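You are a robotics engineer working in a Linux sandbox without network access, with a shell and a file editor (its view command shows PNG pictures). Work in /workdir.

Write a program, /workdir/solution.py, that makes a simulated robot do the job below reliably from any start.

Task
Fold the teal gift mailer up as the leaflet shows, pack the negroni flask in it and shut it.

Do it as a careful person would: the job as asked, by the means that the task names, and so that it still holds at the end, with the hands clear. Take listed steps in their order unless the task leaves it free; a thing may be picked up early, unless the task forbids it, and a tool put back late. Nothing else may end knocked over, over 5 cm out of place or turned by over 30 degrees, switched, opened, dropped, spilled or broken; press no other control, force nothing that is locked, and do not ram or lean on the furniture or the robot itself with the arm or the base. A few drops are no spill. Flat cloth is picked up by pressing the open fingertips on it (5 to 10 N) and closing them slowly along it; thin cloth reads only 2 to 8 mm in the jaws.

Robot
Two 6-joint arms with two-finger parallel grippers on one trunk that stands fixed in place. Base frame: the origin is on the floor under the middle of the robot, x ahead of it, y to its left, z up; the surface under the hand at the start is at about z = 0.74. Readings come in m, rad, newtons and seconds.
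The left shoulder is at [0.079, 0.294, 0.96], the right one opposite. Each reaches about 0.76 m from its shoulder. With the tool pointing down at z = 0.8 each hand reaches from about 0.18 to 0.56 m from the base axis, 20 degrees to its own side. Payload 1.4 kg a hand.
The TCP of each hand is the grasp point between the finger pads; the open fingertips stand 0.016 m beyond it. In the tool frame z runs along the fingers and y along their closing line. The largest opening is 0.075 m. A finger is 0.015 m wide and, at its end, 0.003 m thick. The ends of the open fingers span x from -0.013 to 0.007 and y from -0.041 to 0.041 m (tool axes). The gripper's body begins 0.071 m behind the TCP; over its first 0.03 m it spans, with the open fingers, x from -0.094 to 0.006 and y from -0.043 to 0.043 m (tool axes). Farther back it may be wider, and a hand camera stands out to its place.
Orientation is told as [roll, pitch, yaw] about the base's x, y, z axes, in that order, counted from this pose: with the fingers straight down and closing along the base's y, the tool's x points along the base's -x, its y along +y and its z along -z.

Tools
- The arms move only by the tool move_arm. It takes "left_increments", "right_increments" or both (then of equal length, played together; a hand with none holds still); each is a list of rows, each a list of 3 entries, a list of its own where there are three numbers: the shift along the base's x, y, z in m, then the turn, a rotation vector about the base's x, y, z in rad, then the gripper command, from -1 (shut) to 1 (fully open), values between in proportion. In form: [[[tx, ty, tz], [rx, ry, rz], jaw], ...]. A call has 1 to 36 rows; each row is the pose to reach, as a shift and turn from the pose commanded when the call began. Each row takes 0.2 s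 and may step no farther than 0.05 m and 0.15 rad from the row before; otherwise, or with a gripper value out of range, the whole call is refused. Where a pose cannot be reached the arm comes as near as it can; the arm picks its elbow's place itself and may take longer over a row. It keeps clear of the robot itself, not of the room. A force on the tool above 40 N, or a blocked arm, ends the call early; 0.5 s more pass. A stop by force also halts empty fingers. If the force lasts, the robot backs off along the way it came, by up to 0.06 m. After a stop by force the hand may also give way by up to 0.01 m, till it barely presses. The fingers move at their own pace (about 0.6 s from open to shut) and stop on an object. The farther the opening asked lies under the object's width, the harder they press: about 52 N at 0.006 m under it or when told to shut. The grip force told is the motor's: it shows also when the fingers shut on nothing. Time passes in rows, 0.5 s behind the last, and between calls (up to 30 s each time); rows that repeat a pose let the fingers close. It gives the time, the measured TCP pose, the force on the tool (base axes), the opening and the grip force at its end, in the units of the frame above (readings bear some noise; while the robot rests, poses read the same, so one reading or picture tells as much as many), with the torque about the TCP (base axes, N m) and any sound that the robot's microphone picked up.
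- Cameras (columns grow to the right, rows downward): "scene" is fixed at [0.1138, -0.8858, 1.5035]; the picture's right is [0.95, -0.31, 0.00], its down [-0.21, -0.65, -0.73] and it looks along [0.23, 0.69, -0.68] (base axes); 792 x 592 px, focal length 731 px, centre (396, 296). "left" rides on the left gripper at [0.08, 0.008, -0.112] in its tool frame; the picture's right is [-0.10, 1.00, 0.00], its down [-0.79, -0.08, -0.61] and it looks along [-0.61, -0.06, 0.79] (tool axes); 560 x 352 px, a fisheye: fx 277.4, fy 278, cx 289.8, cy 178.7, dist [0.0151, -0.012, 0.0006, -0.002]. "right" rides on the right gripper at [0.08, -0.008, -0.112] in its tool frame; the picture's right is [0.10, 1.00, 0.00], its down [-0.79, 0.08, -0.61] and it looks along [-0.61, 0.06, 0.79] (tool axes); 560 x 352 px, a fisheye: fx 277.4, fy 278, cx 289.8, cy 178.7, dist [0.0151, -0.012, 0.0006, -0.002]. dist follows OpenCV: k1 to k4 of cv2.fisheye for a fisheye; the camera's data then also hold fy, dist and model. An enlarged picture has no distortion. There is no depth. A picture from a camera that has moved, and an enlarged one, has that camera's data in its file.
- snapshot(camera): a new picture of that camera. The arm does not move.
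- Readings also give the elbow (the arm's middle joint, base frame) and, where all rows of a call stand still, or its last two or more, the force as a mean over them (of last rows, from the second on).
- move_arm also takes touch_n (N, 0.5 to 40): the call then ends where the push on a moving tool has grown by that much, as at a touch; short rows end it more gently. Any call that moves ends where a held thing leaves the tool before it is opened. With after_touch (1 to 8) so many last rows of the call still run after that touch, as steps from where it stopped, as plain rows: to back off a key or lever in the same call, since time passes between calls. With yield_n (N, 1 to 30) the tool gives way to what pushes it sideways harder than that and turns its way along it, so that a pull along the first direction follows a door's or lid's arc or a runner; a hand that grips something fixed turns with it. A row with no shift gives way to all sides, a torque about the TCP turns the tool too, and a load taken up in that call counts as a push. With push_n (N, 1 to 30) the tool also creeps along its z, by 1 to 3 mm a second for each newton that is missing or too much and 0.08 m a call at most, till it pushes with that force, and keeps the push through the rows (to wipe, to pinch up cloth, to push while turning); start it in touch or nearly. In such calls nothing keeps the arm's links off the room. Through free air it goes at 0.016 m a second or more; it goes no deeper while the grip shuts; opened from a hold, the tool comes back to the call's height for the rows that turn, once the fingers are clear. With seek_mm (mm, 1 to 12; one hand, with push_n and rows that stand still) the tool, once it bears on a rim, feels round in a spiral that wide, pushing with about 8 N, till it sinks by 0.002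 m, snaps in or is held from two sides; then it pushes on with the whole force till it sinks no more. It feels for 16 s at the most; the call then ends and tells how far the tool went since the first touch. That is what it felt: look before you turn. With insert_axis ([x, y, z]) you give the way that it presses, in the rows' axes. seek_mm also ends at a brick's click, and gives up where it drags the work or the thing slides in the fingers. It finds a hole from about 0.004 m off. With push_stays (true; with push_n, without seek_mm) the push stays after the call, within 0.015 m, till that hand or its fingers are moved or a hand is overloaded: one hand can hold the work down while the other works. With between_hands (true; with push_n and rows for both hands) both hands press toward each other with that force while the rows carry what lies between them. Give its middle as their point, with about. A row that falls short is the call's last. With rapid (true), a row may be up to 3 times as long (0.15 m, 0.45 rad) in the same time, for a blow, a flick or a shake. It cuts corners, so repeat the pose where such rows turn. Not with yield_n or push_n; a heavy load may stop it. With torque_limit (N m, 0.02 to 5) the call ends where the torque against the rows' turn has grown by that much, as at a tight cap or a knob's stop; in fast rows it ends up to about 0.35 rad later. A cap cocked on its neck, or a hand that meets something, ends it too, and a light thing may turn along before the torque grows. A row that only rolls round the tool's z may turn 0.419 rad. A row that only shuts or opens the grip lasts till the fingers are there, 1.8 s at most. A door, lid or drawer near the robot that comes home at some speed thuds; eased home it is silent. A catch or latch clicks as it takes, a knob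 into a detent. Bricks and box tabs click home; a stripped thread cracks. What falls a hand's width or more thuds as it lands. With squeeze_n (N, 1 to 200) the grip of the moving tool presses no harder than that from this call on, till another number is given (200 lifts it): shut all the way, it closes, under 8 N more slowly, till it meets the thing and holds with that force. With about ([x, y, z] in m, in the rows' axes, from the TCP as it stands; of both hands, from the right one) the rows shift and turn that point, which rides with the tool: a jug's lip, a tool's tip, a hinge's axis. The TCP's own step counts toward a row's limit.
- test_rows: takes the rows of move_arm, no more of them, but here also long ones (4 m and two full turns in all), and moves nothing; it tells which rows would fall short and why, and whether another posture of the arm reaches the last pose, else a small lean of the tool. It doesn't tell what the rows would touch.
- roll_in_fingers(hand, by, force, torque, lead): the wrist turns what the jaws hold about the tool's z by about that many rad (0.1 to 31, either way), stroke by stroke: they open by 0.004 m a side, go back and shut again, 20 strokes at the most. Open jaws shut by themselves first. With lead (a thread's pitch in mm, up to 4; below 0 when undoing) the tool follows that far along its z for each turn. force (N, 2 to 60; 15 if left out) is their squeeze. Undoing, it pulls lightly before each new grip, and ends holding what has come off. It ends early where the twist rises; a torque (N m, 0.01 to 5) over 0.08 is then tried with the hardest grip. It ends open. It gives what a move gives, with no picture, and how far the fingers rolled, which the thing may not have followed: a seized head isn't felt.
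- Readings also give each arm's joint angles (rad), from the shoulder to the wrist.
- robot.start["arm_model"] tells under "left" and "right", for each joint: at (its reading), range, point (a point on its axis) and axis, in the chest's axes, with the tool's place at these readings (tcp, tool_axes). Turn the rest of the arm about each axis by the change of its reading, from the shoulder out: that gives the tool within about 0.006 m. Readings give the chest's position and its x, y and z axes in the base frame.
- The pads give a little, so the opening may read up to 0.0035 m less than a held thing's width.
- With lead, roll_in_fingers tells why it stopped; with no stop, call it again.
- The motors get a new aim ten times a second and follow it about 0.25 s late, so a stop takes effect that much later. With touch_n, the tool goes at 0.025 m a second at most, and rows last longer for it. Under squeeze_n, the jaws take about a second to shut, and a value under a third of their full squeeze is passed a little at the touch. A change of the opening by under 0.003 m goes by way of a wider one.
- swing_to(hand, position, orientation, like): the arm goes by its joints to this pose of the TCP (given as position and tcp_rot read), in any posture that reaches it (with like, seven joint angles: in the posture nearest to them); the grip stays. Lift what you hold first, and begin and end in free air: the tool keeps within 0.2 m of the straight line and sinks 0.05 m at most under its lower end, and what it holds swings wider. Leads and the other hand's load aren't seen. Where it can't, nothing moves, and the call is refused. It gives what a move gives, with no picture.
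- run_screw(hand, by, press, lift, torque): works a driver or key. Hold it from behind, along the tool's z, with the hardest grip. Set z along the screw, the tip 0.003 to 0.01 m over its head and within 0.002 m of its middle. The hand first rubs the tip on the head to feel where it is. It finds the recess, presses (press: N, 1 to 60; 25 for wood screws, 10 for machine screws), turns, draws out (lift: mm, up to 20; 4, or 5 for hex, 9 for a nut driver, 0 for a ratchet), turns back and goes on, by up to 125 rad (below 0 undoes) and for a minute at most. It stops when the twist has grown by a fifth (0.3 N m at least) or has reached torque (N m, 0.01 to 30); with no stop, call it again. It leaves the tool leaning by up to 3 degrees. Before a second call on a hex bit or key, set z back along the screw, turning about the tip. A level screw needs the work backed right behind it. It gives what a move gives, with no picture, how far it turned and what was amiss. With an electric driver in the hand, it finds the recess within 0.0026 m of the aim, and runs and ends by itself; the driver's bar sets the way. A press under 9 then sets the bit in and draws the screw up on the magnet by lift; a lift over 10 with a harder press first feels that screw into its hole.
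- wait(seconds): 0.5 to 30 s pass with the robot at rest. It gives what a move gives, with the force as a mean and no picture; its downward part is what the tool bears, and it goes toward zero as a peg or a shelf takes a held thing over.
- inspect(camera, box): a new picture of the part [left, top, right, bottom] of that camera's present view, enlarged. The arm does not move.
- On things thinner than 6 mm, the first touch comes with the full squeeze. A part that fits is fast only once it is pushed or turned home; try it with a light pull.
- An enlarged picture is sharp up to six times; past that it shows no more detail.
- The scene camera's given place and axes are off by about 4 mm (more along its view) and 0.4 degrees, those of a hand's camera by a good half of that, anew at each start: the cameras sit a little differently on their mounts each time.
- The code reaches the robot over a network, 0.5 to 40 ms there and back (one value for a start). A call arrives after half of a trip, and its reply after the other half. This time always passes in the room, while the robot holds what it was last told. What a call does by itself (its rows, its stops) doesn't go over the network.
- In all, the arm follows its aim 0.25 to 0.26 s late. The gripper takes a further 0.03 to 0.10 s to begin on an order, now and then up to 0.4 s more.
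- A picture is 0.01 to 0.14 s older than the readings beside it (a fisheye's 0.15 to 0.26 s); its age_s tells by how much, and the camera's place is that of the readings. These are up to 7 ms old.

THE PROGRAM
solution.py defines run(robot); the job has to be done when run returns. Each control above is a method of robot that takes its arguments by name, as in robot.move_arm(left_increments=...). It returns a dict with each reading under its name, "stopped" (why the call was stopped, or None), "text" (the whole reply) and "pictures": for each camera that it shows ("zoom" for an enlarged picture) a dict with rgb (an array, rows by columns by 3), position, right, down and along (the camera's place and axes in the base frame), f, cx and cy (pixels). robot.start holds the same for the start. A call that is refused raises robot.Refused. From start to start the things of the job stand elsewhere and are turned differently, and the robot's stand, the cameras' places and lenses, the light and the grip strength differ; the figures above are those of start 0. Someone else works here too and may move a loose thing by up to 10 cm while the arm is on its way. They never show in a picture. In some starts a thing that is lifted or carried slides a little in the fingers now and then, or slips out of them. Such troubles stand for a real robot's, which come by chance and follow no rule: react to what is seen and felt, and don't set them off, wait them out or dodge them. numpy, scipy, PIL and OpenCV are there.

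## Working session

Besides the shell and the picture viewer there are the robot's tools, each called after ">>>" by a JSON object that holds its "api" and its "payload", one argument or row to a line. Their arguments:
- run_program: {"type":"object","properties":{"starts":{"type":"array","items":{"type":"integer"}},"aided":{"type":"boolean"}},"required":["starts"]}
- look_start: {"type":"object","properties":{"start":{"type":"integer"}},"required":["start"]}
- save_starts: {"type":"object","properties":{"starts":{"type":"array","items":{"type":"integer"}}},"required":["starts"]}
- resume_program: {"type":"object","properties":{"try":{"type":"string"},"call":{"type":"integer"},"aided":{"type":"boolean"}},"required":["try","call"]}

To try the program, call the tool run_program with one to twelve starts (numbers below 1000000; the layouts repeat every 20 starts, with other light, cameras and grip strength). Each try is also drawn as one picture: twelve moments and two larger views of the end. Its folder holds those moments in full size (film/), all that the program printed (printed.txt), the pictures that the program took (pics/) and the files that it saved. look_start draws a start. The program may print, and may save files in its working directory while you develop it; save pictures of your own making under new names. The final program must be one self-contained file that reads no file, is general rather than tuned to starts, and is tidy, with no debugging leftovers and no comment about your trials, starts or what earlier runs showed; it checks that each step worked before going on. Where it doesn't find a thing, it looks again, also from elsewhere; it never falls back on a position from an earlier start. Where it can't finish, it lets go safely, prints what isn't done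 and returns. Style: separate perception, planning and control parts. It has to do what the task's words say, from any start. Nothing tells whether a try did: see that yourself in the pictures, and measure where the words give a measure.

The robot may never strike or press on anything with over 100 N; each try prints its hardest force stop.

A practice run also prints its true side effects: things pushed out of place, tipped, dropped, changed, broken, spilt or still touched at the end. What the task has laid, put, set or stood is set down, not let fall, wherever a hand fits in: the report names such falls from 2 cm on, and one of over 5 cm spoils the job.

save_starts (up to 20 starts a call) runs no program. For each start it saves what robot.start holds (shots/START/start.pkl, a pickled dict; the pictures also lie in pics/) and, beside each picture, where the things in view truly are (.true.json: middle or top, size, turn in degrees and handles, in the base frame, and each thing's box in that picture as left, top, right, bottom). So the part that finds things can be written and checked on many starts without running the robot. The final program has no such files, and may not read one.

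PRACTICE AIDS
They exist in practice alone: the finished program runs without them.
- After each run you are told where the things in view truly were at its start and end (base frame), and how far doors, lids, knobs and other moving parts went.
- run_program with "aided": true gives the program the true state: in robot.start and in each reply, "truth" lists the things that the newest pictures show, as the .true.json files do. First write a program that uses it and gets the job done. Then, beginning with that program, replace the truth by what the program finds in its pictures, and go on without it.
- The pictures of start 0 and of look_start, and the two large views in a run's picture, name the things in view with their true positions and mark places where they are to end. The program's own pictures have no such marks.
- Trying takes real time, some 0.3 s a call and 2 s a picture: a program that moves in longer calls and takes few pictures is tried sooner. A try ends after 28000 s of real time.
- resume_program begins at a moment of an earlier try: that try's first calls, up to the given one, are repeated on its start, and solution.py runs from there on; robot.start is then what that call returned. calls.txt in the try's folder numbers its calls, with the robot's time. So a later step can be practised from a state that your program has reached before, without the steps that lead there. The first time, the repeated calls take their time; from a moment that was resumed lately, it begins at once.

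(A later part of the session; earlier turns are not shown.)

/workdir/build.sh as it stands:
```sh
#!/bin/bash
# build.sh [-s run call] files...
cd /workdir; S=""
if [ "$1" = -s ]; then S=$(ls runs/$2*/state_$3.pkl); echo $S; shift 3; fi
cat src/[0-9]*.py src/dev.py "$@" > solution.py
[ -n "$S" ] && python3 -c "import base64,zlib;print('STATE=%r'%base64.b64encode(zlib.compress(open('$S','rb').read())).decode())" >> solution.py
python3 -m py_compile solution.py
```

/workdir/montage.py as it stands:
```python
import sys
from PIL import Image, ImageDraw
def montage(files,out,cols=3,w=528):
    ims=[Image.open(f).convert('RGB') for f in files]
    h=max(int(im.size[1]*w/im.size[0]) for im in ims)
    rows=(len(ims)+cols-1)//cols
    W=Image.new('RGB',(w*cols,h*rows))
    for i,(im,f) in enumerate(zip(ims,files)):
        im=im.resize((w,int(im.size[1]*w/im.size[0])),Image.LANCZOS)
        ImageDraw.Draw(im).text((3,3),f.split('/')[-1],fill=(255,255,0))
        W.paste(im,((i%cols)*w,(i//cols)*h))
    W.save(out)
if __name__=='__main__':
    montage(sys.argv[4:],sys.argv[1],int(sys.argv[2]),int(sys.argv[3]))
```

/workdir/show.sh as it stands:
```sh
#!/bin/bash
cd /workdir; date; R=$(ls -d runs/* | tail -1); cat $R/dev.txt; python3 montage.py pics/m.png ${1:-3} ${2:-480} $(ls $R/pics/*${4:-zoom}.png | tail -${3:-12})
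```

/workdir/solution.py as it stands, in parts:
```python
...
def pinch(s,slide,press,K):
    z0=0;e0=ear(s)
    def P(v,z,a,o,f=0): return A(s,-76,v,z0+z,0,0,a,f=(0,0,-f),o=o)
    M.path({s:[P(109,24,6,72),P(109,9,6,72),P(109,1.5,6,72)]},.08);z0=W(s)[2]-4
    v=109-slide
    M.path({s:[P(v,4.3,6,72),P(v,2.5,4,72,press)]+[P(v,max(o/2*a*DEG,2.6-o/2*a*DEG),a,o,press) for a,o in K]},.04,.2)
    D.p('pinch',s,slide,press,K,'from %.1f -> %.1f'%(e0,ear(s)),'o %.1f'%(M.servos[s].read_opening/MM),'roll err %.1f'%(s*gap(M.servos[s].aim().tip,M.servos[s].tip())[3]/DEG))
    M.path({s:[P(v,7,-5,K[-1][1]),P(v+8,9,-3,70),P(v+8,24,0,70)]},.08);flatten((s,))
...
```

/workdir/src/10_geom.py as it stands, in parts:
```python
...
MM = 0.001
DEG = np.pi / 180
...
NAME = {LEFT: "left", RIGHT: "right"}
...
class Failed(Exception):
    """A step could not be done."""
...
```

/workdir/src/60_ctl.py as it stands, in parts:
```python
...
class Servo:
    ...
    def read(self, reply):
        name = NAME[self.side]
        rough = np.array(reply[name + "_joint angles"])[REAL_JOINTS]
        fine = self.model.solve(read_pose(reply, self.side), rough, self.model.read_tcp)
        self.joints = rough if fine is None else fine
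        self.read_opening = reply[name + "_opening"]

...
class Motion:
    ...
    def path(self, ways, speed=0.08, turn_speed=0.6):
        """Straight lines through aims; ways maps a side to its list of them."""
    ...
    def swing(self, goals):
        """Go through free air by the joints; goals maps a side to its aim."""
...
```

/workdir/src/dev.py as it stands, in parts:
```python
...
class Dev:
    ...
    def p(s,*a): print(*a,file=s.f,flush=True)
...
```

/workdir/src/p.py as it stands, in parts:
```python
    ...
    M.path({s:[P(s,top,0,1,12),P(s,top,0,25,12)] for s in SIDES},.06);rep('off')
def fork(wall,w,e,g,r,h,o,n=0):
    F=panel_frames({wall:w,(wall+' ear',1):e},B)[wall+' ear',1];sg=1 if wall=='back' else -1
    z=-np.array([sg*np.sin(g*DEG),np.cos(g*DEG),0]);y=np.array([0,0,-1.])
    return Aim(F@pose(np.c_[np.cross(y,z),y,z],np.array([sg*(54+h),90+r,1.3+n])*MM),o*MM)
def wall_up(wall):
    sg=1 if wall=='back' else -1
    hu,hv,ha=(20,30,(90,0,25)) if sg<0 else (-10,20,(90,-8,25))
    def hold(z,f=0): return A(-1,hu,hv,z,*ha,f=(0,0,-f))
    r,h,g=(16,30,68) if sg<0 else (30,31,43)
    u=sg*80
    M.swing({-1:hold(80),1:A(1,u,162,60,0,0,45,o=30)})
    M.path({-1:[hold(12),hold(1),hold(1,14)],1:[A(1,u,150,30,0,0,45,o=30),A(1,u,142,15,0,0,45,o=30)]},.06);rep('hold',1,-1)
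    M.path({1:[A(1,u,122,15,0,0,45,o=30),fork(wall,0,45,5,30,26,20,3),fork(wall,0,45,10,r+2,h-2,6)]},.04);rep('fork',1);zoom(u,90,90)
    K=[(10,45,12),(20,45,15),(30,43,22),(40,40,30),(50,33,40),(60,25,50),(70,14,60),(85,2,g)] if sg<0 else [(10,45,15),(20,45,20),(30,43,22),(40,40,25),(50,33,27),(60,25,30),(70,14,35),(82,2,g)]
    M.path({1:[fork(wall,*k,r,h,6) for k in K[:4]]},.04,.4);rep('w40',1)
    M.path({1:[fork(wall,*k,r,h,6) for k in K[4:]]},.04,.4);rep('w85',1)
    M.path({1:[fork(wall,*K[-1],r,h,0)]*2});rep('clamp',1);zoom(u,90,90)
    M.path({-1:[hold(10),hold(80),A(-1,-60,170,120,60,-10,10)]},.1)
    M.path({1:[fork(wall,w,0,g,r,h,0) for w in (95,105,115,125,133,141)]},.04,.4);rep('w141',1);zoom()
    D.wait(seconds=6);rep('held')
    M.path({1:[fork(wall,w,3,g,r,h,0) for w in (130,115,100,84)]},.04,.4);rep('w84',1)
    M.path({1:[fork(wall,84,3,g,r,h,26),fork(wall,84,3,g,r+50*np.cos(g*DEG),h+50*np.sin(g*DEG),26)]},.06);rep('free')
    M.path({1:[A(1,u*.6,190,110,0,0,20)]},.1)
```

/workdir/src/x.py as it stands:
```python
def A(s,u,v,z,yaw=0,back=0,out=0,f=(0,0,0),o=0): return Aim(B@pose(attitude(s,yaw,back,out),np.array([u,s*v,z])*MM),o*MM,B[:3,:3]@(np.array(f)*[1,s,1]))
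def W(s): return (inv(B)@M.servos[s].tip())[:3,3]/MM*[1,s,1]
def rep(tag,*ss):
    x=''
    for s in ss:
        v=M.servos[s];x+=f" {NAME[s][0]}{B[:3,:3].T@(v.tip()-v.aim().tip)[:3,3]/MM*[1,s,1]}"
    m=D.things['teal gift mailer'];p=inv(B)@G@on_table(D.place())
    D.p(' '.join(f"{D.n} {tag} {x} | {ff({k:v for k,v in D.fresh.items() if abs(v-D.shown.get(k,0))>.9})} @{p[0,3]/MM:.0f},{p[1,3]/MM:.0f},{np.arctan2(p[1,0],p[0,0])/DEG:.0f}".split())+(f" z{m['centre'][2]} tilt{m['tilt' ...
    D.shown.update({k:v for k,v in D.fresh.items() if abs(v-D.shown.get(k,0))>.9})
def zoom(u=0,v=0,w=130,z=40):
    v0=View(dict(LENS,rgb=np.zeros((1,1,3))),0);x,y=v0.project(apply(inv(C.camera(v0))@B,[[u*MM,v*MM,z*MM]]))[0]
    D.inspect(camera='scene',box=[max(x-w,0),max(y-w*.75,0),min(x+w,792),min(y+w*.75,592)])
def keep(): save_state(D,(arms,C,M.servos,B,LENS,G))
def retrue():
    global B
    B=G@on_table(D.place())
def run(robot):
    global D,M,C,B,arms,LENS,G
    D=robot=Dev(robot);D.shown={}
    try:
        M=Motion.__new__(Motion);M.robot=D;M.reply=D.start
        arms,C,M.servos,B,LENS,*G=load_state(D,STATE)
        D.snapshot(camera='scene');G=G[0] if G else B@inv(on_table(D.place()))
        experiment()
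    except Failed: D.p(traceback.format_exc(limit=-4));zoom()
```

>>> {"api": "resume_program", "payload": {
  "try": "009_start0",
  "call": 59,
  "aided": true
}}

```text
start 0: the program ran to its end; ended at 266 s after 130 calls; force stops 0; side effects: none; picture: runs/027_start0/film.png
truly, at the start (base frame, m): teal gift mailer middle [0.29, -0.026, 0.741], turned -94.0 degrees; negroni flask middle [0.45, 0.341, 0.753], turned 97.0 degrees; teal gift mailer inside top [0.294, -0.026, 0.743], turned -94.0 degrees; teal gift mailer left inner wall middle [0.303, 0.156, 0.741], turned to 0.0 degrees (shut 90.0, open 0.0); teal gift mailer left wall top middle [0.301, 0.126, 0.741], turned to 0.0 degrees (shut 90.0, open 0.0); teal gift mailer left outer wall middle [0.299, 0.095, 0.741], turned to -0.0 degrees (shut 90.0, open 0.0); teal gift mailer left back ear middle [0.378, 0.082, 0.741], turned to 0.0 degrees (shut 90.0, open 0.0); teal gift mailer right outer wall middle [0.282, -0.146, 0.741], turned to -0.0 degrees (shut 90.0, open 0.0); teal gift mailer right front ear middle [0.203, -0.133, 0.741], turned to -0.0 degrees (shut 90.0, open 0.0); teal gift mailer front wall middle [0.209, -0.02, 0.741], turned to 0.0 degrees (shut 90.0, open 0.0); teal gift mailer left front ear middle [0.218, 0.093, 0.741], turned to -0.0 degrees (shut 90.0, open 0.0); teal gift mailer right wall top middle [0.28, -0.177, 0.741], turned to 0.0 degrees (shut 90.0, open 0.0); teal gift mailer left lid wing middle [0.459, 0.065, 0.741], turned to 0.0 degrees (shut 90.0, open 0.0); teal gift mailer right back ear middle [0.363, -0.144, 0.741], turned to 0.0 degrees (shut 90.0, open 0.0); teal gift mailer back wall middle [0.372, -0.031, 0.741], turned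 to -0.0 degrees (shut 90.0, open 0.0); teal gift mailer right inner wall middle [0.278, -0.207, 0.741], turned to 0.0 degrees (shut 90.0, open 0.0)
truly, at the end (base frame, m): teal gift mailer middle [0.436, 0.015, 0.742], turned -92.0 degrees; negroni flask middle [0.45, 0.341, 0.753], turned 97.0 degrees; teal gift mailer inside top [0.44, 0.014, 0.743], turned -92.0 degrees; teal gift mailer left front ear middle [0.36, 0.131, 0.742], turned to -0.0 degrees (shut 90.0, open 0.0); teal gift mailer right front ear middle [0.351, -0.095, 0.742], turned to -0.0 degrees (shut 90.0, open 0.0); teal gift mailer right outer wall middle [0.431, -0.106, 0.742], turned to 0.0 degrees (shut 90.0, open 0.0); teal gift mailer right wall top middle [0.429, -0.137, 0.742], turned to -0.0 degrees (shut 90.0, open 0.0); teal gift mailer left outer wall middle [0.441, 0.136, 0.742], turned to 0.0 degrees (shut 90.0, open 0.0); teal gift mailer left wall top middle [0.442, 0.166, 0.742], turned to -0.0 degrees (shut 90.0, open 0.0); teal gift mailer right inner wall middle [0.428, -0.167, 0.742], turned to -0.0 degrees (shut 90.0, open 0.0); teal gift mailer left inner wall middle [0.443, 0.197, 0.742], turned to -0.0 degrees (shut 90.0, open 0.0); teal gift mailer front wall middle [0.355, 0.018, 0.742], turned to -0.0 degrees (shut 90.0, open 0.0); teal gift mailer left back ear middle [0.521, 0.125, 0.742], turned to 0.2 degrees (shut 90.0, open 0.0); teal gift mailer right back ear middle [0.511, -0.102, 0.742], turned to 0.3 degrees (shut 90.0, open 0.0); teal gift mailer back wall middle [0.517, 0.011, 0.742], turned to 0.0 degrees (shut 90.0, open 0.0); teal gift mailer left lid wing middle [0.602, 0.11, 0.742], turned to 0.1 degrees (shut 90.0, open 0.0)
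truly, parts that move: teal gift mailer left inner wall turns from 90 (shut) to 0 (open) degrees: 0 at the start, -0.1 to 0 on the way, -0 at the end; teal gift mailer left wall top turns from 90 (shut) to 0 (open) degrees: 0 at the start, -0.1 to 0 on the way, -0 at the end; teal gift mailer left outer wall turns from 90 (shut) to 0 (open) degrees: -0 at the start, -0 to 0.5 on the way, 0 at the end; teal gift mailer left back ear turns from 90 (shut) to 0 (open) degrees: 0 at the start, 0 to 0.2 on the way, 0.2 at the end; teal gift mailer right outer wall turns from 90 (shut) to 0 (open) degrees: -0 at the start, -0 to 0.4 on the way, 0 at the end; teal gift mailer right front ear turns from 90 (shut) to 0 (open) degrees: -0 at the start, -0.1 to 10.9 on the way, -0 at the end; teal gift mailer front wall turns from 90 (shut) to 0 (open) degrees: 0 at the start, -0.2 to 0.2 on the way, -0 at the end; teal gift mailer left front ear turns from 90 (shut) to 0 (open) degrees: -0 at the start, -0.2 to 9.9 on the way, -0 at the end
```

```bash
cd /workdir; cat $(ls -d runs/* | tail -1)/dev.txt
```

```text
pinch 1 0 15 [(2.2, 72), (2.2, 64), (2.2, 64), (0, 60), (-5, 56)] from 0.0 -> 8.9 o 57.4 roll err -0.1
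pinch -1 0 15 [(2.2, 72), (2.2, 64), (2.2, 64), (0, 60), (-5, 56)] from 0.0 -> 6.5 o 58.0 roll err 0.3
pinch 1 7 15 [(2.2, 72), (2.2, 64), (2.2, 64), (0, 60), (-5, 56)] from 0.0 -> 8.9 o 57.4 roll err -1.0
pinch -1 7 15 [(2.2, 72), (2.2, 64), (2.2, 64), (0, 60), (-5, 56)] from 0.3 -> 0.4 o 56.0 roll err -1.2
pinch 1 7 15 [(3, 68), (2, 64), (1, 60), (0, 56), (-5, 56)] from 0.0 -> 9.9 o 58.2 roll err -1.0
pinch -1 7 15 [(3, 68), (2, 64), (1, 60), (0, 56), (-5, 56)] from 0.1 -> 10.9 o 58.0 roll err -1.5
pinch 1 7 25 [(2.2, 72), (2.2, 62), (2.2, 62), (-5, 58)] from 0.3 -> 0.1 o 56.8 roll err -1.0
pinch -1 7 25 [(2.2, 72), (2.2, 62), (2.2, 62), (-5, 58)] from 0.1 -> 10.2 o 59.1 roll err -0.7
pinch 1 7 8 [(2.2, 72), (2.2, 62), (2.2, 62), (-5, 58)] from 0.1 -> 9.9 o 58.8 roll err -1.0
pinch -1 7 8 [(2.2, 72), (2.2, 62), (2.2, 62), (-5, 58)] from 0.1 -> 9.8 o 59.1 roll err -0.2
sq (0, 0, 3) 0 12 0 from 0.1 0.0 (9.6,0.6) (1.3,0.3) -> (7.8,8.3) (4.0,8.2) ears 7.8 7.9
sq (0, 0, 3) 0 12 0 from -0.0 -0.0 (4.8,0.8) (6.0,0.8) -> (5.9,8.1) (6.2,10.0) ears 7.7 9.4
sq (0, 0, 3) 0 5 0 from -0.1 -0.1 (8.2,0.4) (-0.1,0.4) -> (5.6,8.6) (4.0,8.2) ears 7.2 6.1
sq (0, 0, 3) 0 5 0 from -0.1 -0.1 (-1.3,-0.1) (-0.5,0.2) -> (6.5,7.7) (3.8,8.1) ears 6.7 6.9
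sq (0, 0, 3) 0 8 -1.5 from 0.2 0.1 (-3.2,-0.2) (-1.9,0.2) -> (5.8,9.0) (5.6,8.2) ears 8.7 6.7
sq (0, 0, 3) 0 8 -1.5 from -0.0 -0.0 (-1.8,-0.2) (3.6,0.2) -> (4.2,8.3) (6.6,9.0) ears 7.8 8.3
sq (0, 0, 10) 0 6 0 from -0.0 -0.0 (9.2,0.3) (-0.4,0.1) -> (6.2,9.3) (3.7,7.6) ears 9.0 6.5
sq (0, 0, 10) 0 6 0 from -0.0 0.3 (-1.5,0.0) (-1.9,0.1) -> (13.5,8.8) (11.4,10.1) ears 1.0 1.1
sq (0, 0, 20) 0 6 0 from -0.0 -0.0 (6.9,0.1) (1.5,0.2) -> (9.6,9.1) (11.0,10.2) ears 0.6 0.1
sq (0, 0, 20) 0 6 0 from 0.0 -0.0 (-1.3,-0.3) (9.5,0.6) -> (12.9,11.5) (10.2,9.1) ears 0.2 0.6
sq (0, 0, -5) 0 6 0 from -0.0 -0.0 (0.1,-0.0) (-0.4,0.2) -> (6.0,8.0) (5.3,8.4) ears 8.0 7.6
sq (0, 0, -5) 0 6 0 from -0.0 -0.0 (2.8,-0.0) (3.0,0.5) -> (5.9,9.4) (4.9,7.4) ears 9.6 7.1
sq (0, 0, 5) 60 6 0 from -0.0 -0.0 (2.8,0.0) (5.2,0.9) -> (4.5,8.7) (4.5,7.9) ears 2.5 1.6
sq (0, 0, 5) 60 6 0 from -0.0 -0.0 (1.9,-0.3) (6.3,0.2) -> (4.3,7.6) (4.6,7.7) ears 0.9 1.2
sq (0, 0, 20) 30 6 0 from -0.0 -0.0 (7.9,0.6) (-0.6,0.1) -> (5.0,8.8) (2.8,7.9) ears 8.2 6.8
sq (0, 0, 20) 30 6 0 from 0.1 0.1 (7.2,0.5) (-0.3,-0.3) -> (6.7,8.6) (1.6,5.6) ears 8.3 5.2
sq (0, 0, 45) 30 6 0 from -0.0 -0.0 (3.8,0.2) (2.1,0.0) -> (3.4,5.9) (3.0,5.3) ears 5.4 4.1
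sq (0, 0, 45) 30 6 0 from -0.0 -0.0 (3.2,0.4) (3.0,0.0) -> (7.4,10.5) (5.8,8.1) ears 0.3 1.3
sq (-80, 0, 3) 0 6 0 from 0.0 -0.0 (-0.7,-0.3) (-0.9,-0.1) -> (12.3,9.6) (12.7,10.2) ears 0.6 1.0
sq (-80, 0, 3) 0 6 0 from -0.0 -0.0 (0.6,-0.2) (-0.8,0.0) -> (11.5,9.8) (11.3,10.1) ears 1.1 1.2
```

```bash
cd /workdir; python3 - <<'E'
s=open('src/p.py').read()
s=s[s.index('def fork'):]
s='''def pinch(s,u,edge,top=22,press=11):
    for attempt in range(4):
        def P(v,z,a,o,f=0): return A(s,u,v,z,0,0,a,f=(0,0,-f),o=o)
        v=edge-33
        M.swing({s:P(v,35,6,74)})
        M.path({s:[P(v,10,6,74),P(v,1.5,6,74)]},.08);z0=W(s)[2]-4
        v-=5
        def R(a,o):
            c=v-31+31*np.cos(a*DEG)
            return P(c,z0+max(o/2*np.sin(a*DEG),2.6-o/2*np.sin(a*DEG)),a,o,press)
        M.path({s:[P(v,z0+4.3,6,74),R(4,74),R(3,70),R(2,66),R(1,62),R(-4,58),R(-6,58)]},.04,.2)
        ex=M.servos[s].read_opening/MM-58;rep('short %.1f %.1f'%(ex,M.reply[NAME[s]+'_finger_force']),s)
        if ex>.5 or DRY:
            M.path({s:[R(-top,58)]},.04,.3)
            ex=M.servos[s].read_opening/MM-58;rep('long %.1f %.1f'%(ex,M.reply[NAME[s]+'_finger_force']),s)
            M.path({s:[P(v+2,22,-top,62),P(v+8,40,-10,74)]},.06);rep('off')
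            return
        M.path({s:[P(v+2,12,-4,62),P(v+8,25,0,74)]},.06);retrue()
    raise Failed('pinch')
DRY=0
'''+s
s=s.replace("rep('clamp',1)","rep('clamp %.1f'%(M.servos[1].read_opening/MM),1)")
s=s.replace("hold(80),A(-1,-60,170,120,60,-10,10)]","hold(80),A(-1,-70,200,130,30,-10,10)]")
open('src/p.py','w').write(s)
E
sed -i 's/^Dev.p=/S.DRY=1;Dev.p=/' dry.py
cat > src/e6.py <<'E'
def experiment():
    M.swing({-1:A(-1,-70,200,130,30,-10,10)})
    pinch(1,-76,141);retrue();wall_up('front');retrue();keep()
    pinch(1,76,141);retrue();wall_up('back');zoom();D.wait(seconds=10);rep('end');retrue();keep()
E
./build.sh -s 009 59 src/x.py src/p.py src/e6.py; timeout 250 python3 dry.py | tail
```

```text
runs/009_start0/state_59.pkl
74 M.path({1:[fork(wall,w,0,g,r,h,0) for w in (95,105 [((room, 1), 3)]
dry done
```

>>> {"api": "resume_program", "payload": {
  "try": "009_start0",
  "call": 59,
  "aided": true
}}

```text
start 0: the program ran to its end; ended at 76 s after 11 calls; force stops 1, the hardest at 40 N; side effects: gift is still touched; picture: runs/028_start0/film.png
truly, at the start (base frame, m): teal gift mailer middle [0.29, -0.026, 0.741], turned -94.0 degrees; negroni flask middle [0.45, 0.341, 0.753], turned 97.0 degrees; teal gift mailer inside top [0.294, -0.026, 0.743], turned -94.0 degrees; teal gift mailer left inner wall middle [0.303, 0.156, 0.741], turned to 0.0 degrees (shut 90.0, open 0.0); teal gift mailer left wall top middle [0.301, 0.126, 0.741], turned to 0.0 degrees (shut 90.0, open 0.0); teal gift mailer left outer wall middle [0.299, 0.095, 0.741], turned to -0.0 degrees (shut 90.0, open 0.0); teal gift mailer left back ear middle [0.378, 0.082, 0.741], turned to 0.0 degrees (shut 90.0, open 0.0); teal gift mailer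 right outer wall middle [0.282, -0.146, 0.741], turned to -0.0 degrees (shut 90.0, open 0.0); teal gift mailer right front ear middle [0.203, -0.133, 0.741], turned to -0.0 degrees (shut 90.0, open 0.0); teal gift mailer front wall middle [0.209, -0.02, 0.741], turned to 0.0 degrees (shut 90.0, open 0.0); teal gift mailer left front ear middle [0.218, 0.093, 0.741], turned to -0.0 degrees (shut 90.0, open 0.0); teal gift mailer right wall top middle [0.28, -0.177, 0.741], turned to 0.0 degrees (shut 90.0, open 0.0); teal gift mailer left lid wing middle [0.459, 0.065, 0.741], turned to 0.0 degrees (shut 90.0, open 0.0); teal gift mailer right back ear middle [0.363, -0.144, 0.741], turned to 0.0 degrees (shut 90.0, open 0.0); teal gift mailer back wall middle [0.372, -0.031, 0.741], turned to -0.0 degrees (shut 90.0, open 0.0); teal gift mailer right inner wall middle [0.278, -0.207, 0.741], turned to 0.0 degrees (shut 90.0, open 0.0)
truly, at the end (base frame, m): teal gift mailer middle [0.372, -0.01, 0.741], turned -86.0 degrees; negroni flask middle [0.45, 0.341, 0.753], turned 97.0 degrees; teal gift mailer inside top [0.376, -0.009, 0.743], turned -86.0 degrees; teal gift mailer left front ear middle [0.284, 0.097, 0.746], turned to 10.5 degrees (shut 90.0, open 0.0); teal gift mailer left wall top middle [0.361, 0.142, 0.742], turned to -0.0 degrees (shut 90.0, open 0.0); teal gift mailer back wall middle [0.453, -0.004, 0.742], turned to 0.0 degrees (shut 90.0, open 0.0); teal gift mailer left outer wall middle [0.363, 0.111, 0.742], turned to 0.1 degrees (shut 90.0, open 0.0); teal gift mailer left inner wall middle [0.358, 0.172, 0.742], turned to 0.0 degrees (shut 90.0, open 0.0); teal gift mailer right outer wall middle [0.381, -0.13, 0.742], turned to 0.3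 degrees (shut 90.0, open 0.0); teal gift mailer right back ear middle [0.46, -0.117, 0.742], turned to 0.2 degrees (shut 90.0, open 0.0); teal gift mailer front wall middle [0.291, -0.016, 0.742], turned to 0.2 degrees (shut 90.0, open 0.0); teal gift mailer right wall top middle [0.383, -0.161, 0.742], turned to 0.0 degrees (shut 90.0, open 0.0); teal gift mailer right front ear middle [0.3, -0.129, 0.742], turned to 0.1 degrees (shut 90.0, open 0.0); teal gift mailer right inner wall middle [0.385, -0.191, 0.742], turned to 0.0 degrees (shut 90.0, open 0.0); teal gift mailer lid middle [0.533, 0.002, 0.742], turned to 0.0 degrees (shut 90.0, open 0.0); teal gift mailer left back ear middle [0.443, 0.109, 0.742], turned to 0.3 degrees (shut 90.0, open 0.0)
truly, parts that move: teal gift mailer left inner wall turns from 90 (shut) to 0 (open) degrees: 0 at the start, 0 to 0 on the way, 0 at the end; teal gift mailer left wall top turns from 90 (shut) to 0 (open) degrees: 0 at the start, 0 to 0 on the way, -0 at the end; teal gift mailer left outer wall turns from 90 (shut) to 0 (open) degrees: -0 at the start, -0 to 0.2 on the way, 0.1 at the end; teal gift mailer left back ear turns from 90 (shut) to 0 (open) degrees: 0 at the start, 0 to 0.3 on the way, 0.3 at the end; teal gift mailer right outer wall turns from 90 (shut) to 0 (open) degrees: -0 at the start, -0 to 0.3 on the way, 0.3 at the end; teal gift mailer right front ear turns from 90 (shut) to 0 (open) degrees: -0 at the start, -0 to 0.1 on the way, 0.1 at the end; teal gift mailer front wall turns from 90 (shut) to 0 (open) degrees: 0 at the start, 0 to 0.2 on the way, 0.2 at the end; teal gift mailer left front ear turns from 90 (shut) to 0 (open) degrees: -0 at the start, -0 to 11.1 on the way, 10.5 at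 the end
```

```bash
cd /workdir; ./show.sh 4 400 8
```

```text
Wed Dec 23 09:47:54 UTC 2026
64 short 1.4 5.9 l[-3.1 5.4 0.8] | Lfear=11 @0,0,-0
65 long -0.3 0.1 l[-2.5 3.2 1.8] | Lfear=8.3 @0,0,-0
66 off | @0,-1,-0
68 hold l[-0.6 -0.3 0.2] r[-4.5 3.5 -0.1] | @-0,-0,-0
  !! 69 move_arm ['stopped in row 7 (right hand): the force on the tool passed its limit at 40 N (the readings are from after the stop); the commanded pose is now the measured one']
Traceback (most recent call last):
  File "solution.py", line 783, in experiment
    pinch(1,-76,141);retrue();wall_up('front');retrue();keep()
                              ~~~~~~~^^^^^^^^^
  File "solution.py", line 770, in wall_up
    M.path({1:[A(1,u,122,15,0,0,45,o=30),fork(wall,0,45,5,30,26,20,3),fork(wall,0,45,10,r+2,h-2,6)]},.04);rep('fork',1);zoom(u,90,90)
    ~~~~~~^^^^^^^^^^^^^^^^^^^^^^^^^^^^^^^^^^^^^^^^^^^^^^^^^^^^^^^^^^^^^^^^^^^^^^^^^^^^^^^^^^^^^^^^^^^^^^^
  File "solution.py", line 630, in path
    self.play(rows)
    ~~~~~~~~~^^^^^^
  File "solution.py", line 605, in play
    raise Failed("an arm was stopped on its way")
<run_path>.Failed: an arm was stopped on its way
```

View /workdir/pics/m.png

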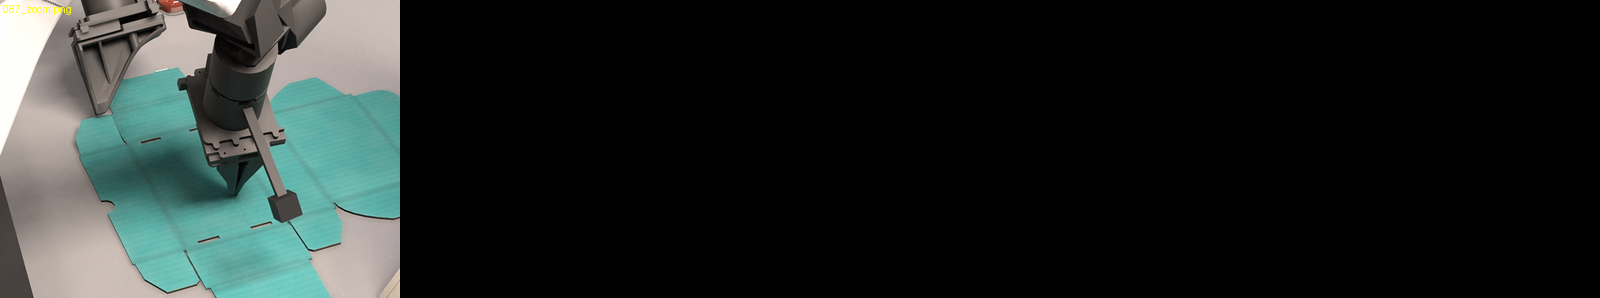

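```bash
cd /workdir; python3 - <<'E'
s=open('src/p.py').read()
a=s.index("            M.path({s:[R(-top");b=s.index("            return")
s=s[:a]+"            M.path({s:[P(v+4,12,-6,64),P(v+10,35,0,74)]},.06);rep('off')\n"+s[b:]
s=s.replace("R(-4,58),R(-6,58)","R(-3,58),R(-8,58)")
s=s.replace("hold(12),hold(1),hold(1,14)","hold(14),hold(4),hold(4,12)")
s=s.replace("A(1,u,142,15,0,0,45,o=30)]}","L(1,u,58,3.5)]}").replace("A(1,u,122,15,0,0,45,o=30),fork(wall,0,45,5,30,26,20,3),","L(1,u,47,4),L(1,u,44,12),L(1,u,41,22),L(1,u,38,32),L(1,u,33,42),")
s=s.replace("def wall_up","def L(s,u,r,t): return A(s,u,90+r*np.cos(t*DEG)-10.6,r*np.sin(t*DEG)+10.6,0,0,45,o=30)\ndef wall_up")
s=s.replace("rep('hold',1,-1)","rep('hold %s'%M.reply['right_wrist_force'],1,-1)").replace("rep('w85',1)","rep('w85 %s'%M.reply['right_wrist_force'],1)")
open('src/p.py','w').write(s)
E
./build.sh -s 009 59 src/x.py src/p.py src/e6.py; timeout 250 python3 dry.py | tail
```

```text
runs/009_start0/state_59.pklTraceback (most recent call last):
  File "/workdir/dry.py", line 32, in <module>
    S.run(R());print('dry done')
    ~~~~~^^^^^
  File "/workdir/solution.py", line 736, in run
    experiment()
    ~~~~~~~~~~^^
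  File "/workdir/solution.py", line 789, in experiment
    pinch(1,-76,141);retrue();wall_up('front');retrue();keep()
    ~~~~~^^^^^^^^^^^
  File "/workdir/solution.py", line 752, in pinch
    return P(c,z0+max(o/2*np.sin(a*DEG),2.6-o/2*np.sin(a*DEG)),a,o,press)
             ^
NameError: name 'c' is not defined. Did you mean: 'C'?
```

>>> {"api": "resume_program", "payload": {
  "try": "009_start0",
  "call": 59,
  "aided": true
}}

```text
start 0: the program crashed; ended at 67 s after 6 calls; force stops 0; side effects: none; picture: runs/029_start0/film.png
truly, at the start (base frame, m): teal gift mailer middle [0.29, -0.026, 0.741], turned -94.0 degrees; negroni flask middle [0.45, 0.341, 0.753], turned 97.0 degrees; teal gift mailer inside top [0.294, -0.026, 0.743], turned -94.0 degrees; teal gift mailer left inner wall middle [0.303, 0.156, 0.741], turned to 0.0 degrees (shut 90.0, open 0.0); teal gift mailer left wall top middle [0.301, 0.126, 0.741], turned to 0.0 degrees (shut 90.0, open 0.0); teal gift mailer left outer wall middle [0.299, 0.095, 0.741], turned to -0.0 degrees (shut 90.0, open 0.0); teal gift mailer left back ear middle [0.378, 0.082, 0.741], turned to 0.0 degrees (shut 90.0, open 0.0); teal gift mailer right outer wall middle [0.282, -0.146, 0.741], turned to -0.0 degrees (shut 90.0, open 0.0); teal gift mailer right front ear middle [0.203, -0.133, 0.741], turned to -0.0 degrees (shut 90.0, open 0.0); teal gift mailer front wall middle [0.209, -0.02, 0.741], turned to 0.0 degrees (shut 90.0, open 0.0); teal gift mailer left front ear middle [0.218, 0.093, 0.741], turned to -0.0 degrees (shut 90.0, open 0.0); teal gift mailer right wall top middle [0.28, -0.177, 0.741], turned to 0.0 degrees (shut 90.0, open 0.0); teal gift mailer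 left lid wing middle [0.459, 0.065, 0.741], turned to 0.0 degrees (shut 90.0, open 0.0); teal gift mailer right back ear middle [0.363, -0.144, 0.741], turned to 0.0 degrees (shut 90.0, open 0.0); teal gift mailer back wall middle [0.372, -0.031, 0.741], turned to -0.0 degrees (shut 90.0, open 0.0); teal gift mailer right inner wall middle [0.278, -0.207, 0.741], turned to 0.0 degrees (shut 90.0, open 0.0)
truly, at the end (base frame, m): teal gift mailer middle [0.372, -0.003, 0.742], turned -90.0 degrees; negroni flask middle [0.45, 0.341, 0.753], turned 97.0 degrees; teal gift mailer inside top [0.376, -0.003, 0.743], turned -90.0 degrees; teal gift mailer left front ear middle [0.292, 0.111, 0.742], turned to 0.0 degrees (shut 90.0, open 0.0); teal gift mailer left outer wall middle [0.372, 0.118, 0.742], turned to 0.1 degrees (shut 90.0, open 0.0); teal gift mailer left wall top middle [0.373, 0.149, 0.742], turned to 0.0 degrees (shut 90.0, open 0.0); teal gift mailer left inner wall middle [0.373, 0.179, 0.742], turned to 0.0 degrees (shut 90.0, open 0.0); teal gift mailer front wall middle [0.291, -0.003, 0.742], turned to 0.0 degrees (shut 90.0, open 0.0); teal gift mailer right inner wall middle [0.371, -0.185, 0.742], turned to 0.0 degrees (shut 90.0, open 0.0); teal gift mailer left back ear middle [0.453, 0.11, 0.742], turned to 0.1 degrees (shut 90.0, open 0.0); teal gift mailer right front ear middle [0.291, -0.116, 0.742], turned to 0.0 degrees (shut 90.0, open 0.0); teal gift mailer right wall top middle [0.371, -0.155, 0.742], turned to 0.0 degrees (shut 90.0, open 0.0); teal gift mailer right outer wall middle [0.371, -0.124, 0.742], turned to 0.1 degrees (shut 90.0, open 0.0); teal gift mailer back wall middle [0.454, -0.004, 0.742], turned to -0.0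 degrees (shut 90.0, open 0.0); teal gift mailer right back ear middle [0.452, -0.117, 0.742], turned to 0.1 degrees (shut 90.0, open 0.0); teal gift mailer left lid wing middle [0.535, 0.098, 0.742], turned to 0.1 degrees (shut 90.0, open 0.0)
truly, parts that move: teal gift mailer left inner wall turns from 90 (shut) to 0 (open) degrees: 0 at the start, 0 to 0 on the way, 0 at the end; teal gift mailer left wall top turns from 90 (shut) to 0 (open) degrees: 0 at the start, 0 to 0 on the way, 0 at the end; teal gift mailer left outer wall turns from 90 (shut) to 0 (open) degrees: -0 at the start, -0 to 0.1 on the way, 0.1 at the end; teal gift mailer left back ear turns from 90 (shut) to 0 (open) degrees: 0 at the start, 0 to 0.1 on the way, 0.1 at the end; teal gift mailer right outer wall turns from 90 (shut) to 0 (open) degrees: -0 at the start, -0 to 0.1 on the way, 0.1 at the end; teal gift mailer right front ear turns from 90 (shut) to 0 (open) degrees: -0 at the start, -0 to -0 on the way, 0 at the end; teal gift mailer front wall turns from 90 (shut) to 0 (open) degrees: 0 at the start, 0 to 0.2 on the way, 0 at the end; teal gift mailer left front ear turns from 90 (shut) to 0 (open) degrees: -0 at the start, -0 to 13.8 on the way, 0 at the end
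Traceback (most recent call last):
  File "solution.py", line 736, in run
    experiment()
    ~~~~~~~~~~^^
  File "solution.py", line 789, in experiment
    pinch(1,-76,141);retrue();wall_up('front');retrue();keep()
    ~~~~~^^^^^^^^^^^
  File "solution.py", line 752, in pinch
    return P(c,z0+max(o/2*np.sin(a*DEG),2.6-o/2*np.sin(a*DEG)),a,o,press)
             ^
NameError: name 'c' is not defined. Did you mean: 'C'?
```

```bash
cd /workdir; ./show.sh 4 400 8
```

```text
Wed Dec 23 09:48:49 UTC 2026
64 short 1.1 7.7 l[-2.8 4.8 0.9] | Lfear=14 @0,0,-0
65 off | Lfear=0.0 @0,-1,-0ls: cannot access 'runs/029_start0/pics/*zoom.png': No such file or directory
Traceback (most recent call last):
  File "/workdir/montage.py", line 14, in <module>
    montage(sys.argv[4:],sys.argv[1],int(sys.argv[2]),int(sys.argv[3]))
    ~~~~~~~^^^^^^^^^^^^^^^^^^^^^^^^^^^^^^^^^^^^^^^^^^^^^^^^^^^^^^^^^^^^
  File "/workdir/montage.py", line 5, in montage
    h=max(int(im.size[1]*w/im.size[0]) for im in ims)
ValueError: max() iterable argument is empty
```

View /workdir/pics/m.png

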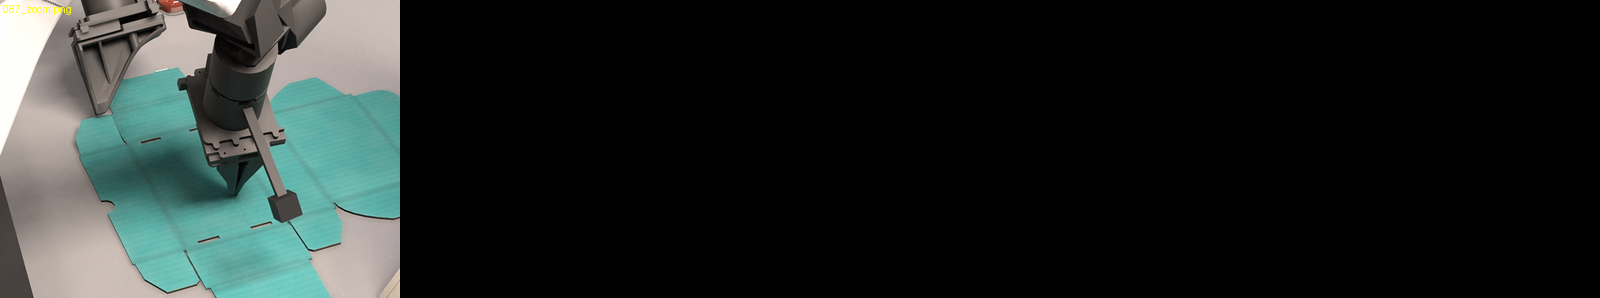

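```bash
cd /workdir; python3 - <<'E'
s=open('src/p.py').read()
s=s[s.rindex('DRY=0'):]
s='''def pinch(s,u,edge,press=11):
    for attempt in range(4):
        def P(v,z,a,o,f=0): return A(s,u,v,z,0,0,a,f=(0,0,-f),o=o)
        v=edge-33
        M.swing({s:P(v,35,6,74)})
        M.path({s:[P(v,10,6,74),P(v,1.5,6,74)]},.08);z0=W(s)[2]-4
        v-=5
        def R(a,o): return P(v,z0+max(o/2*np.sin(a*DEG),2.6-o/2*np.sin(a*DEG)),a,o,press)
        M.path({s:[P(v,z0+4.3,6,74),R(4,74),R(3,70),R(2,66),R(1,62),R(-3,58),R(-7,58)]},.04,.2)
        ex=M.servos[s].read_opening/MM-58;rep('short %.1f %.1f'%(ex,M.reply[NAME[s]+'_finger_force']),s)
        M.path({s:[P(v+2,11,-7,62),P(v+8,20,-4,70),P(v+8,35,0,74)]},.06);rep('off')
        if ex>.5 or DRY: return
        retrue()
    raise Failed('pinch')
'''+s
open('src/p.py','w').write(s)
E
./build.sh -s 009 59 src/x.py src/p.py src/e6.py; timeout 250 python3 dry.py | tail
```

```text
runs/009_start0/state_59.pkl
73 M.path({1:[fork(wall,w,0,g,r,h,0) for w in (95,105 [((room, 1), 3)]
dry done
```

>>> {"api": "resume_program", "payload": {
  "try": "009_start0",
  "call": 59,
  "aided": true
}}

```text
start 0: the program ran to its end; ended at 158 s after 42 calls; force stops 0; side effects: none; picture: runs/030_start0/film.png
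truly, at the start (base frame, m): teal gift mailer middle [0.29, -0.026, 0.741], turned -94.0 degrees; negroni flask middle [0.45, 0.341, 0.753], turned 97.0 degrees; teal gift mailer inside top [0.294, -0.026, 0.743], turned -94.0 degrees; teal gift mailer left inner wall middle [0.303, 0.156, 0.741], turned to 0.0 degrees (shut 90.0, open 0.0); teal gift mailer left wall top middle [0.301, 0.126, 0.741], turned to 0.0 degrees (shut 90.0, open 0.0); teal gift mailer left outer wall middle [0.299, 0.095, 0.741], turned to -0.0 degrees (shut 90.0, open 0.0); teal gift mailer left back ear middle [0.378, 0.082, 0.741], turned to 0.0 degrees (shut 90.0, open 0.0); teal gift mailer right outer wall middle [0.282, -0.146, 0.741], turned to -0.0 degrees (shut 90.0, open 0.0); teal gift mailer right front ear middle [0.203, -0.133, 0.741], turned to -0.0 degrees (shut 90.0, open 0.0); teal gift mailer front wall middle [0.209, -0.02, 0.741], turned to 0.0 degrees (shut 90.0, open 0.0); teal gift mailer left front ear middle [0.218, 0.093, 0.741], turned to -0.0 degrees (shut 90.0, open 0.0); teal gift mailer right wall top middle [0.28, -0.177, 0.741], turned to 0.0 degrees (shut 90.0, open 0.0); teal gift mailer left lid wing middle [0.459, 0.065, 0.741], turned to 0.0 degrees (shut 90.0, open 0.0); teal gift mailer right back ear middle [0.363, -0.144, 0.741], turned to 0.0 degrees (shut 90.0, open 0.0); teal gift mailer back wall middle [0.372, -0.031, 0.741], turned to -0.0 degrees (shut 90.0, open 0.0); teal gift mailer right inner wall middle [0.278, -0.207, 0.741], turned to 0.0 degrees (shut 90.0, open 0.0)
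truly, at the end (base frame, m): teal gift mailer middle [0.371, -0.006, 0.741], turned -90.0 degrees; negroni flask middle [0.45, 0.341, 0.753], turned 97.0 degrees; teal gift mailer inside top [0.375, -0.006, 0.743], turned -90.0 degrees; teal gift mailer left inner wall middle [0.371, 0.176, 0.742], turned to -0.0 degrees (shut 90.0, open 0.0); teal gift mailer left wall top middle [0.371, 0.146, 0.742], turned to -0.0 degrees (shut 90.0, open 0.0); teal gift mailer left back ear middle [0.451, 0.107, 0.742], turned to 0.0 degrees (shut 90.0, open 0.0); teal gift mailer left outer wall middle [0.371, 0.115, 0.742], turned to 0.1 degrees (shut 90.0, open 0.0); teal gift mailer right inner wall middle [0.371, -0.188, 0.742], turned to -0.0 degrees (shut 90.0, open 0.0); teal gift mailer right front ear middle [0.291, -0.119, 0.742], turned to 0.0 degrees (shut 90.0, open 0.0); teal gift mailer right wall top middle [0.371, -0.158, 0.742], turned to -0.0 degrees (shut 90.0, open 0.0); teal gift mailer right outer wall middle [0.371, -0.127, 0.742], turned to 0.0 degrees (shut 90.0, open 0.0); teal gift mailer left lid wing middle [0.533, 0.096, 0.742], turned to 0.2 degrees (shut 90.0, open 0.0); teal gift mailer left front ear middle [0.291, 0.108, 0.742], turned to 0.1 degrees (shut 90.0, open 0.0); teal gift mailer right back ear middle [0.451, -0.12, 0.742], turned to 0.1 degrees (shut 90.0, open 0.0); teal gift mailer back wall middle [0.453, -0.006, 0.741], turned to 0.0 degrees (shut 90.0, open 0.0); teal gift mailer front wall middle [0.29, -0.006, 0.742], turned to 0.0 degrees (shut 90.0, open 0.0)
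truly, parts that move: teal gift mailer left inner wall turns from 90 (shut) to 0 (open) degrees: 0 at the start, 0 to 0 on the way, -0 at the end; teal gift mailer left wall top turns from 90 (shut) to 0 (open) degrees: 0 at the start, 0 to 0 on the way, -0 at the end; teal gift mailer left outer wall turns from 90 (shut) to 0 (open) degrees: -0 at the start, -0 to 0.1 on the way, 0.1 at the end; teal gift mailer left back ear turns from 90 (shut) to 0 (open) degrees: 0 at the start, 0 to 12.4 on the way, 0 at the end; teal gift mailer right outer wall turns from 90 (shut) to 0 (open) degrees: -0 at the start, -0 to -0 on the way, 0 at the end; teal gift mailer right front ear turns from 90 (shut) to 0 (open) degrees: -0 at the start, -0 to -0 on the way, 0 at the end; teal gift mailer front wall turns from 90 (shut) to 0 (open) degrees: 0 at the start, 0 to 0.2 on the way, 0 at the end; teal gift mailer left front ear turns from 90 (shut) to 0 (open) degrees: -0 at the start, -0 to 12.5 on the way, 0.1 at the end
```

```bash
cd /workdir; ./show.sh 4 400 8
```

```text
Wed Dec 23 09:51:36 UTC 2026
64 short 1.4 6.0 l[-2.8 4.8 1. ] | Lfear=12 @0,0,-0
65 off | Lfear=0.0 @0,-2,-0
67 hold [-1.7, -2.4, 25.1] l[-0.4 -0.7 -1.1] r[-3. 2.6 -0.6] | @0,0,-0
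68 fork l[-5.6 1.1 -0.7] | @0,0,-0
70 w40 l[ 0.6 -0.4 1.2] | @0,0,-0
71 w85 [-2.0, -2.8, 22.6] l[ 2.8 -1.6 0.8] | @0,0,-0
72 clamp 0.0 l[0.2 0.5 0. ] | @0,0,-0
75 w141 l[ 2.9 0. -1.8] | @0,0,-0
77 held | @0,0,-0
78 w84 l[-3.5 0.7 -0.4] | @0,0,-0
79 free | @0,0,-0
== checkpoint 80
83 short 1.4 5.7 l[-2. 4.6 -0. ] | Lbear=12 @0,0,-0
84 off | Lbear=0.1 @-1,-2,-0
86 hold [-3.3, -3.9, 24.2] l[-0.1 -0.7 -0.1] r[-2.2 2.8 -0.6] | @-0,0,-0
87 fork l[ 6.1 0.1 -1. ] | @-0,0,-0
89 w40 l[-3.4 0.7 -0.6] | @-0,0,-0
90 w85 [-3.3, -2.4, 24.1] l[ 0.5 -0.3 0. ] | @-0,0,-0
91 clamp 0.0 l[-0.9 0.9 0.1] | @-0,0,-0
94 w141 l[-4.5 2.4 -6.6] | @-0,0,-0
96 held | @-0,0,-0
97 w84 l[ 4.8 -0.5 0.6] | @-0,0,-0
98 free | @-0,0,-0
101 end | @-0,0,-0
== checkpoint 101
```

View /workdir/pics/m.png

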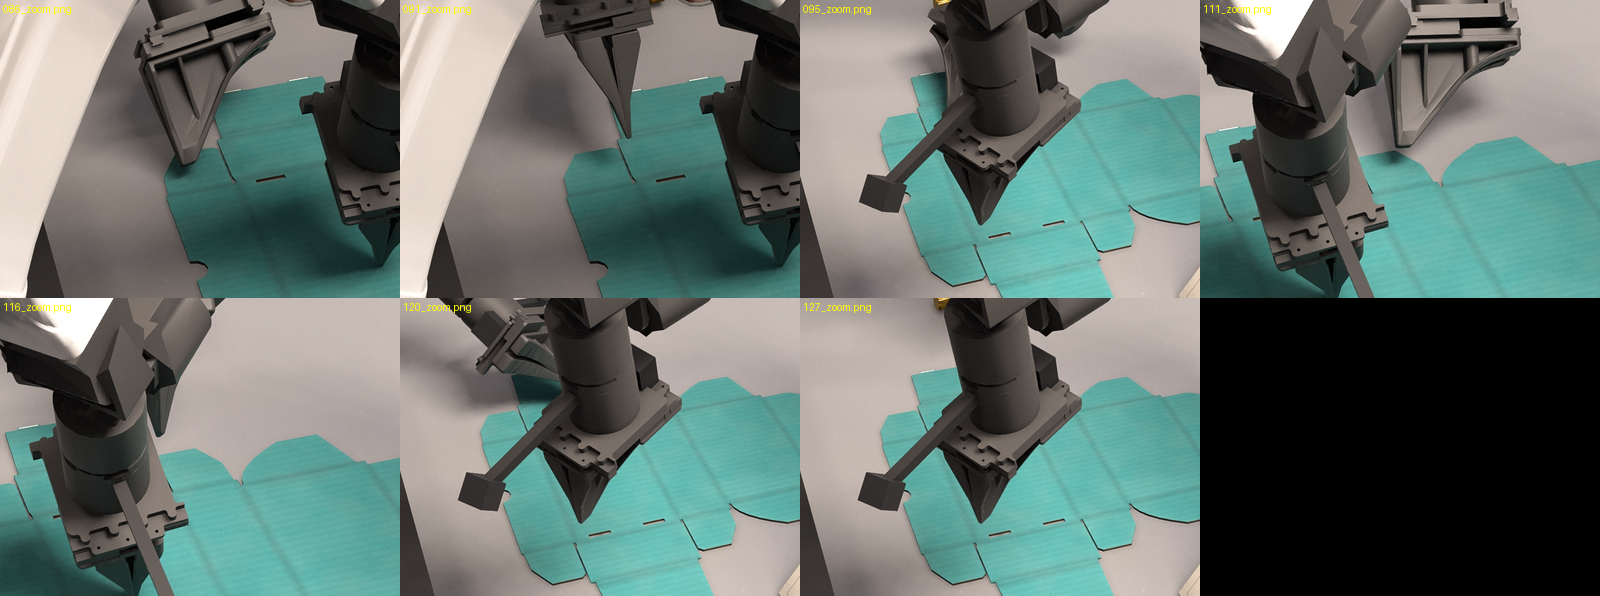

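```bash
cd /workdir; python3 - <<'E'
s=open('src/p.py').read()
s=s.replace("        M.path({s:[P(v+2,11,-7,62),P(v+8,20,-4,70),P(v+8,35,0,74)]},.06);rep('off')\n","""        if ex>.5 or DRY:
            v-=2;M.path({s:[R(-16,58)]},.04,.3);rep('long %.1f'%(M.servos[s].read_opening/MM-58),s);D.wait(seconds=3);rep('held')
        M.path({s:[P(v+3,16,-16,62),P(v+10,25,-10,70),P(v+10,40,0,74)]},.06);rep('off')
""")
s=s.replace("hold(4,12)","hold(4,10)").replace("rep('fork',1);","rep('fork',1);assert DRY or D.folds[wall+' ear',1]>20;")
open('src/p.py','w').write(s)
E
sed -i 's/except Failed: D.p/except (Failed,AssertionError): D.p/; s/limit=-4/limit=3/' src/x.py
./build.sh -s 009 59 src/x.py src/p.py src/e6.py; timeout 250 python3 dry.py | tail
```

```text
runs/009_start0/state_59.pkl
75 M.path({1:[fork(wall,w,0,g,r,h,0) for w in (95,105 [((room, 1), 3)]
dry done
```

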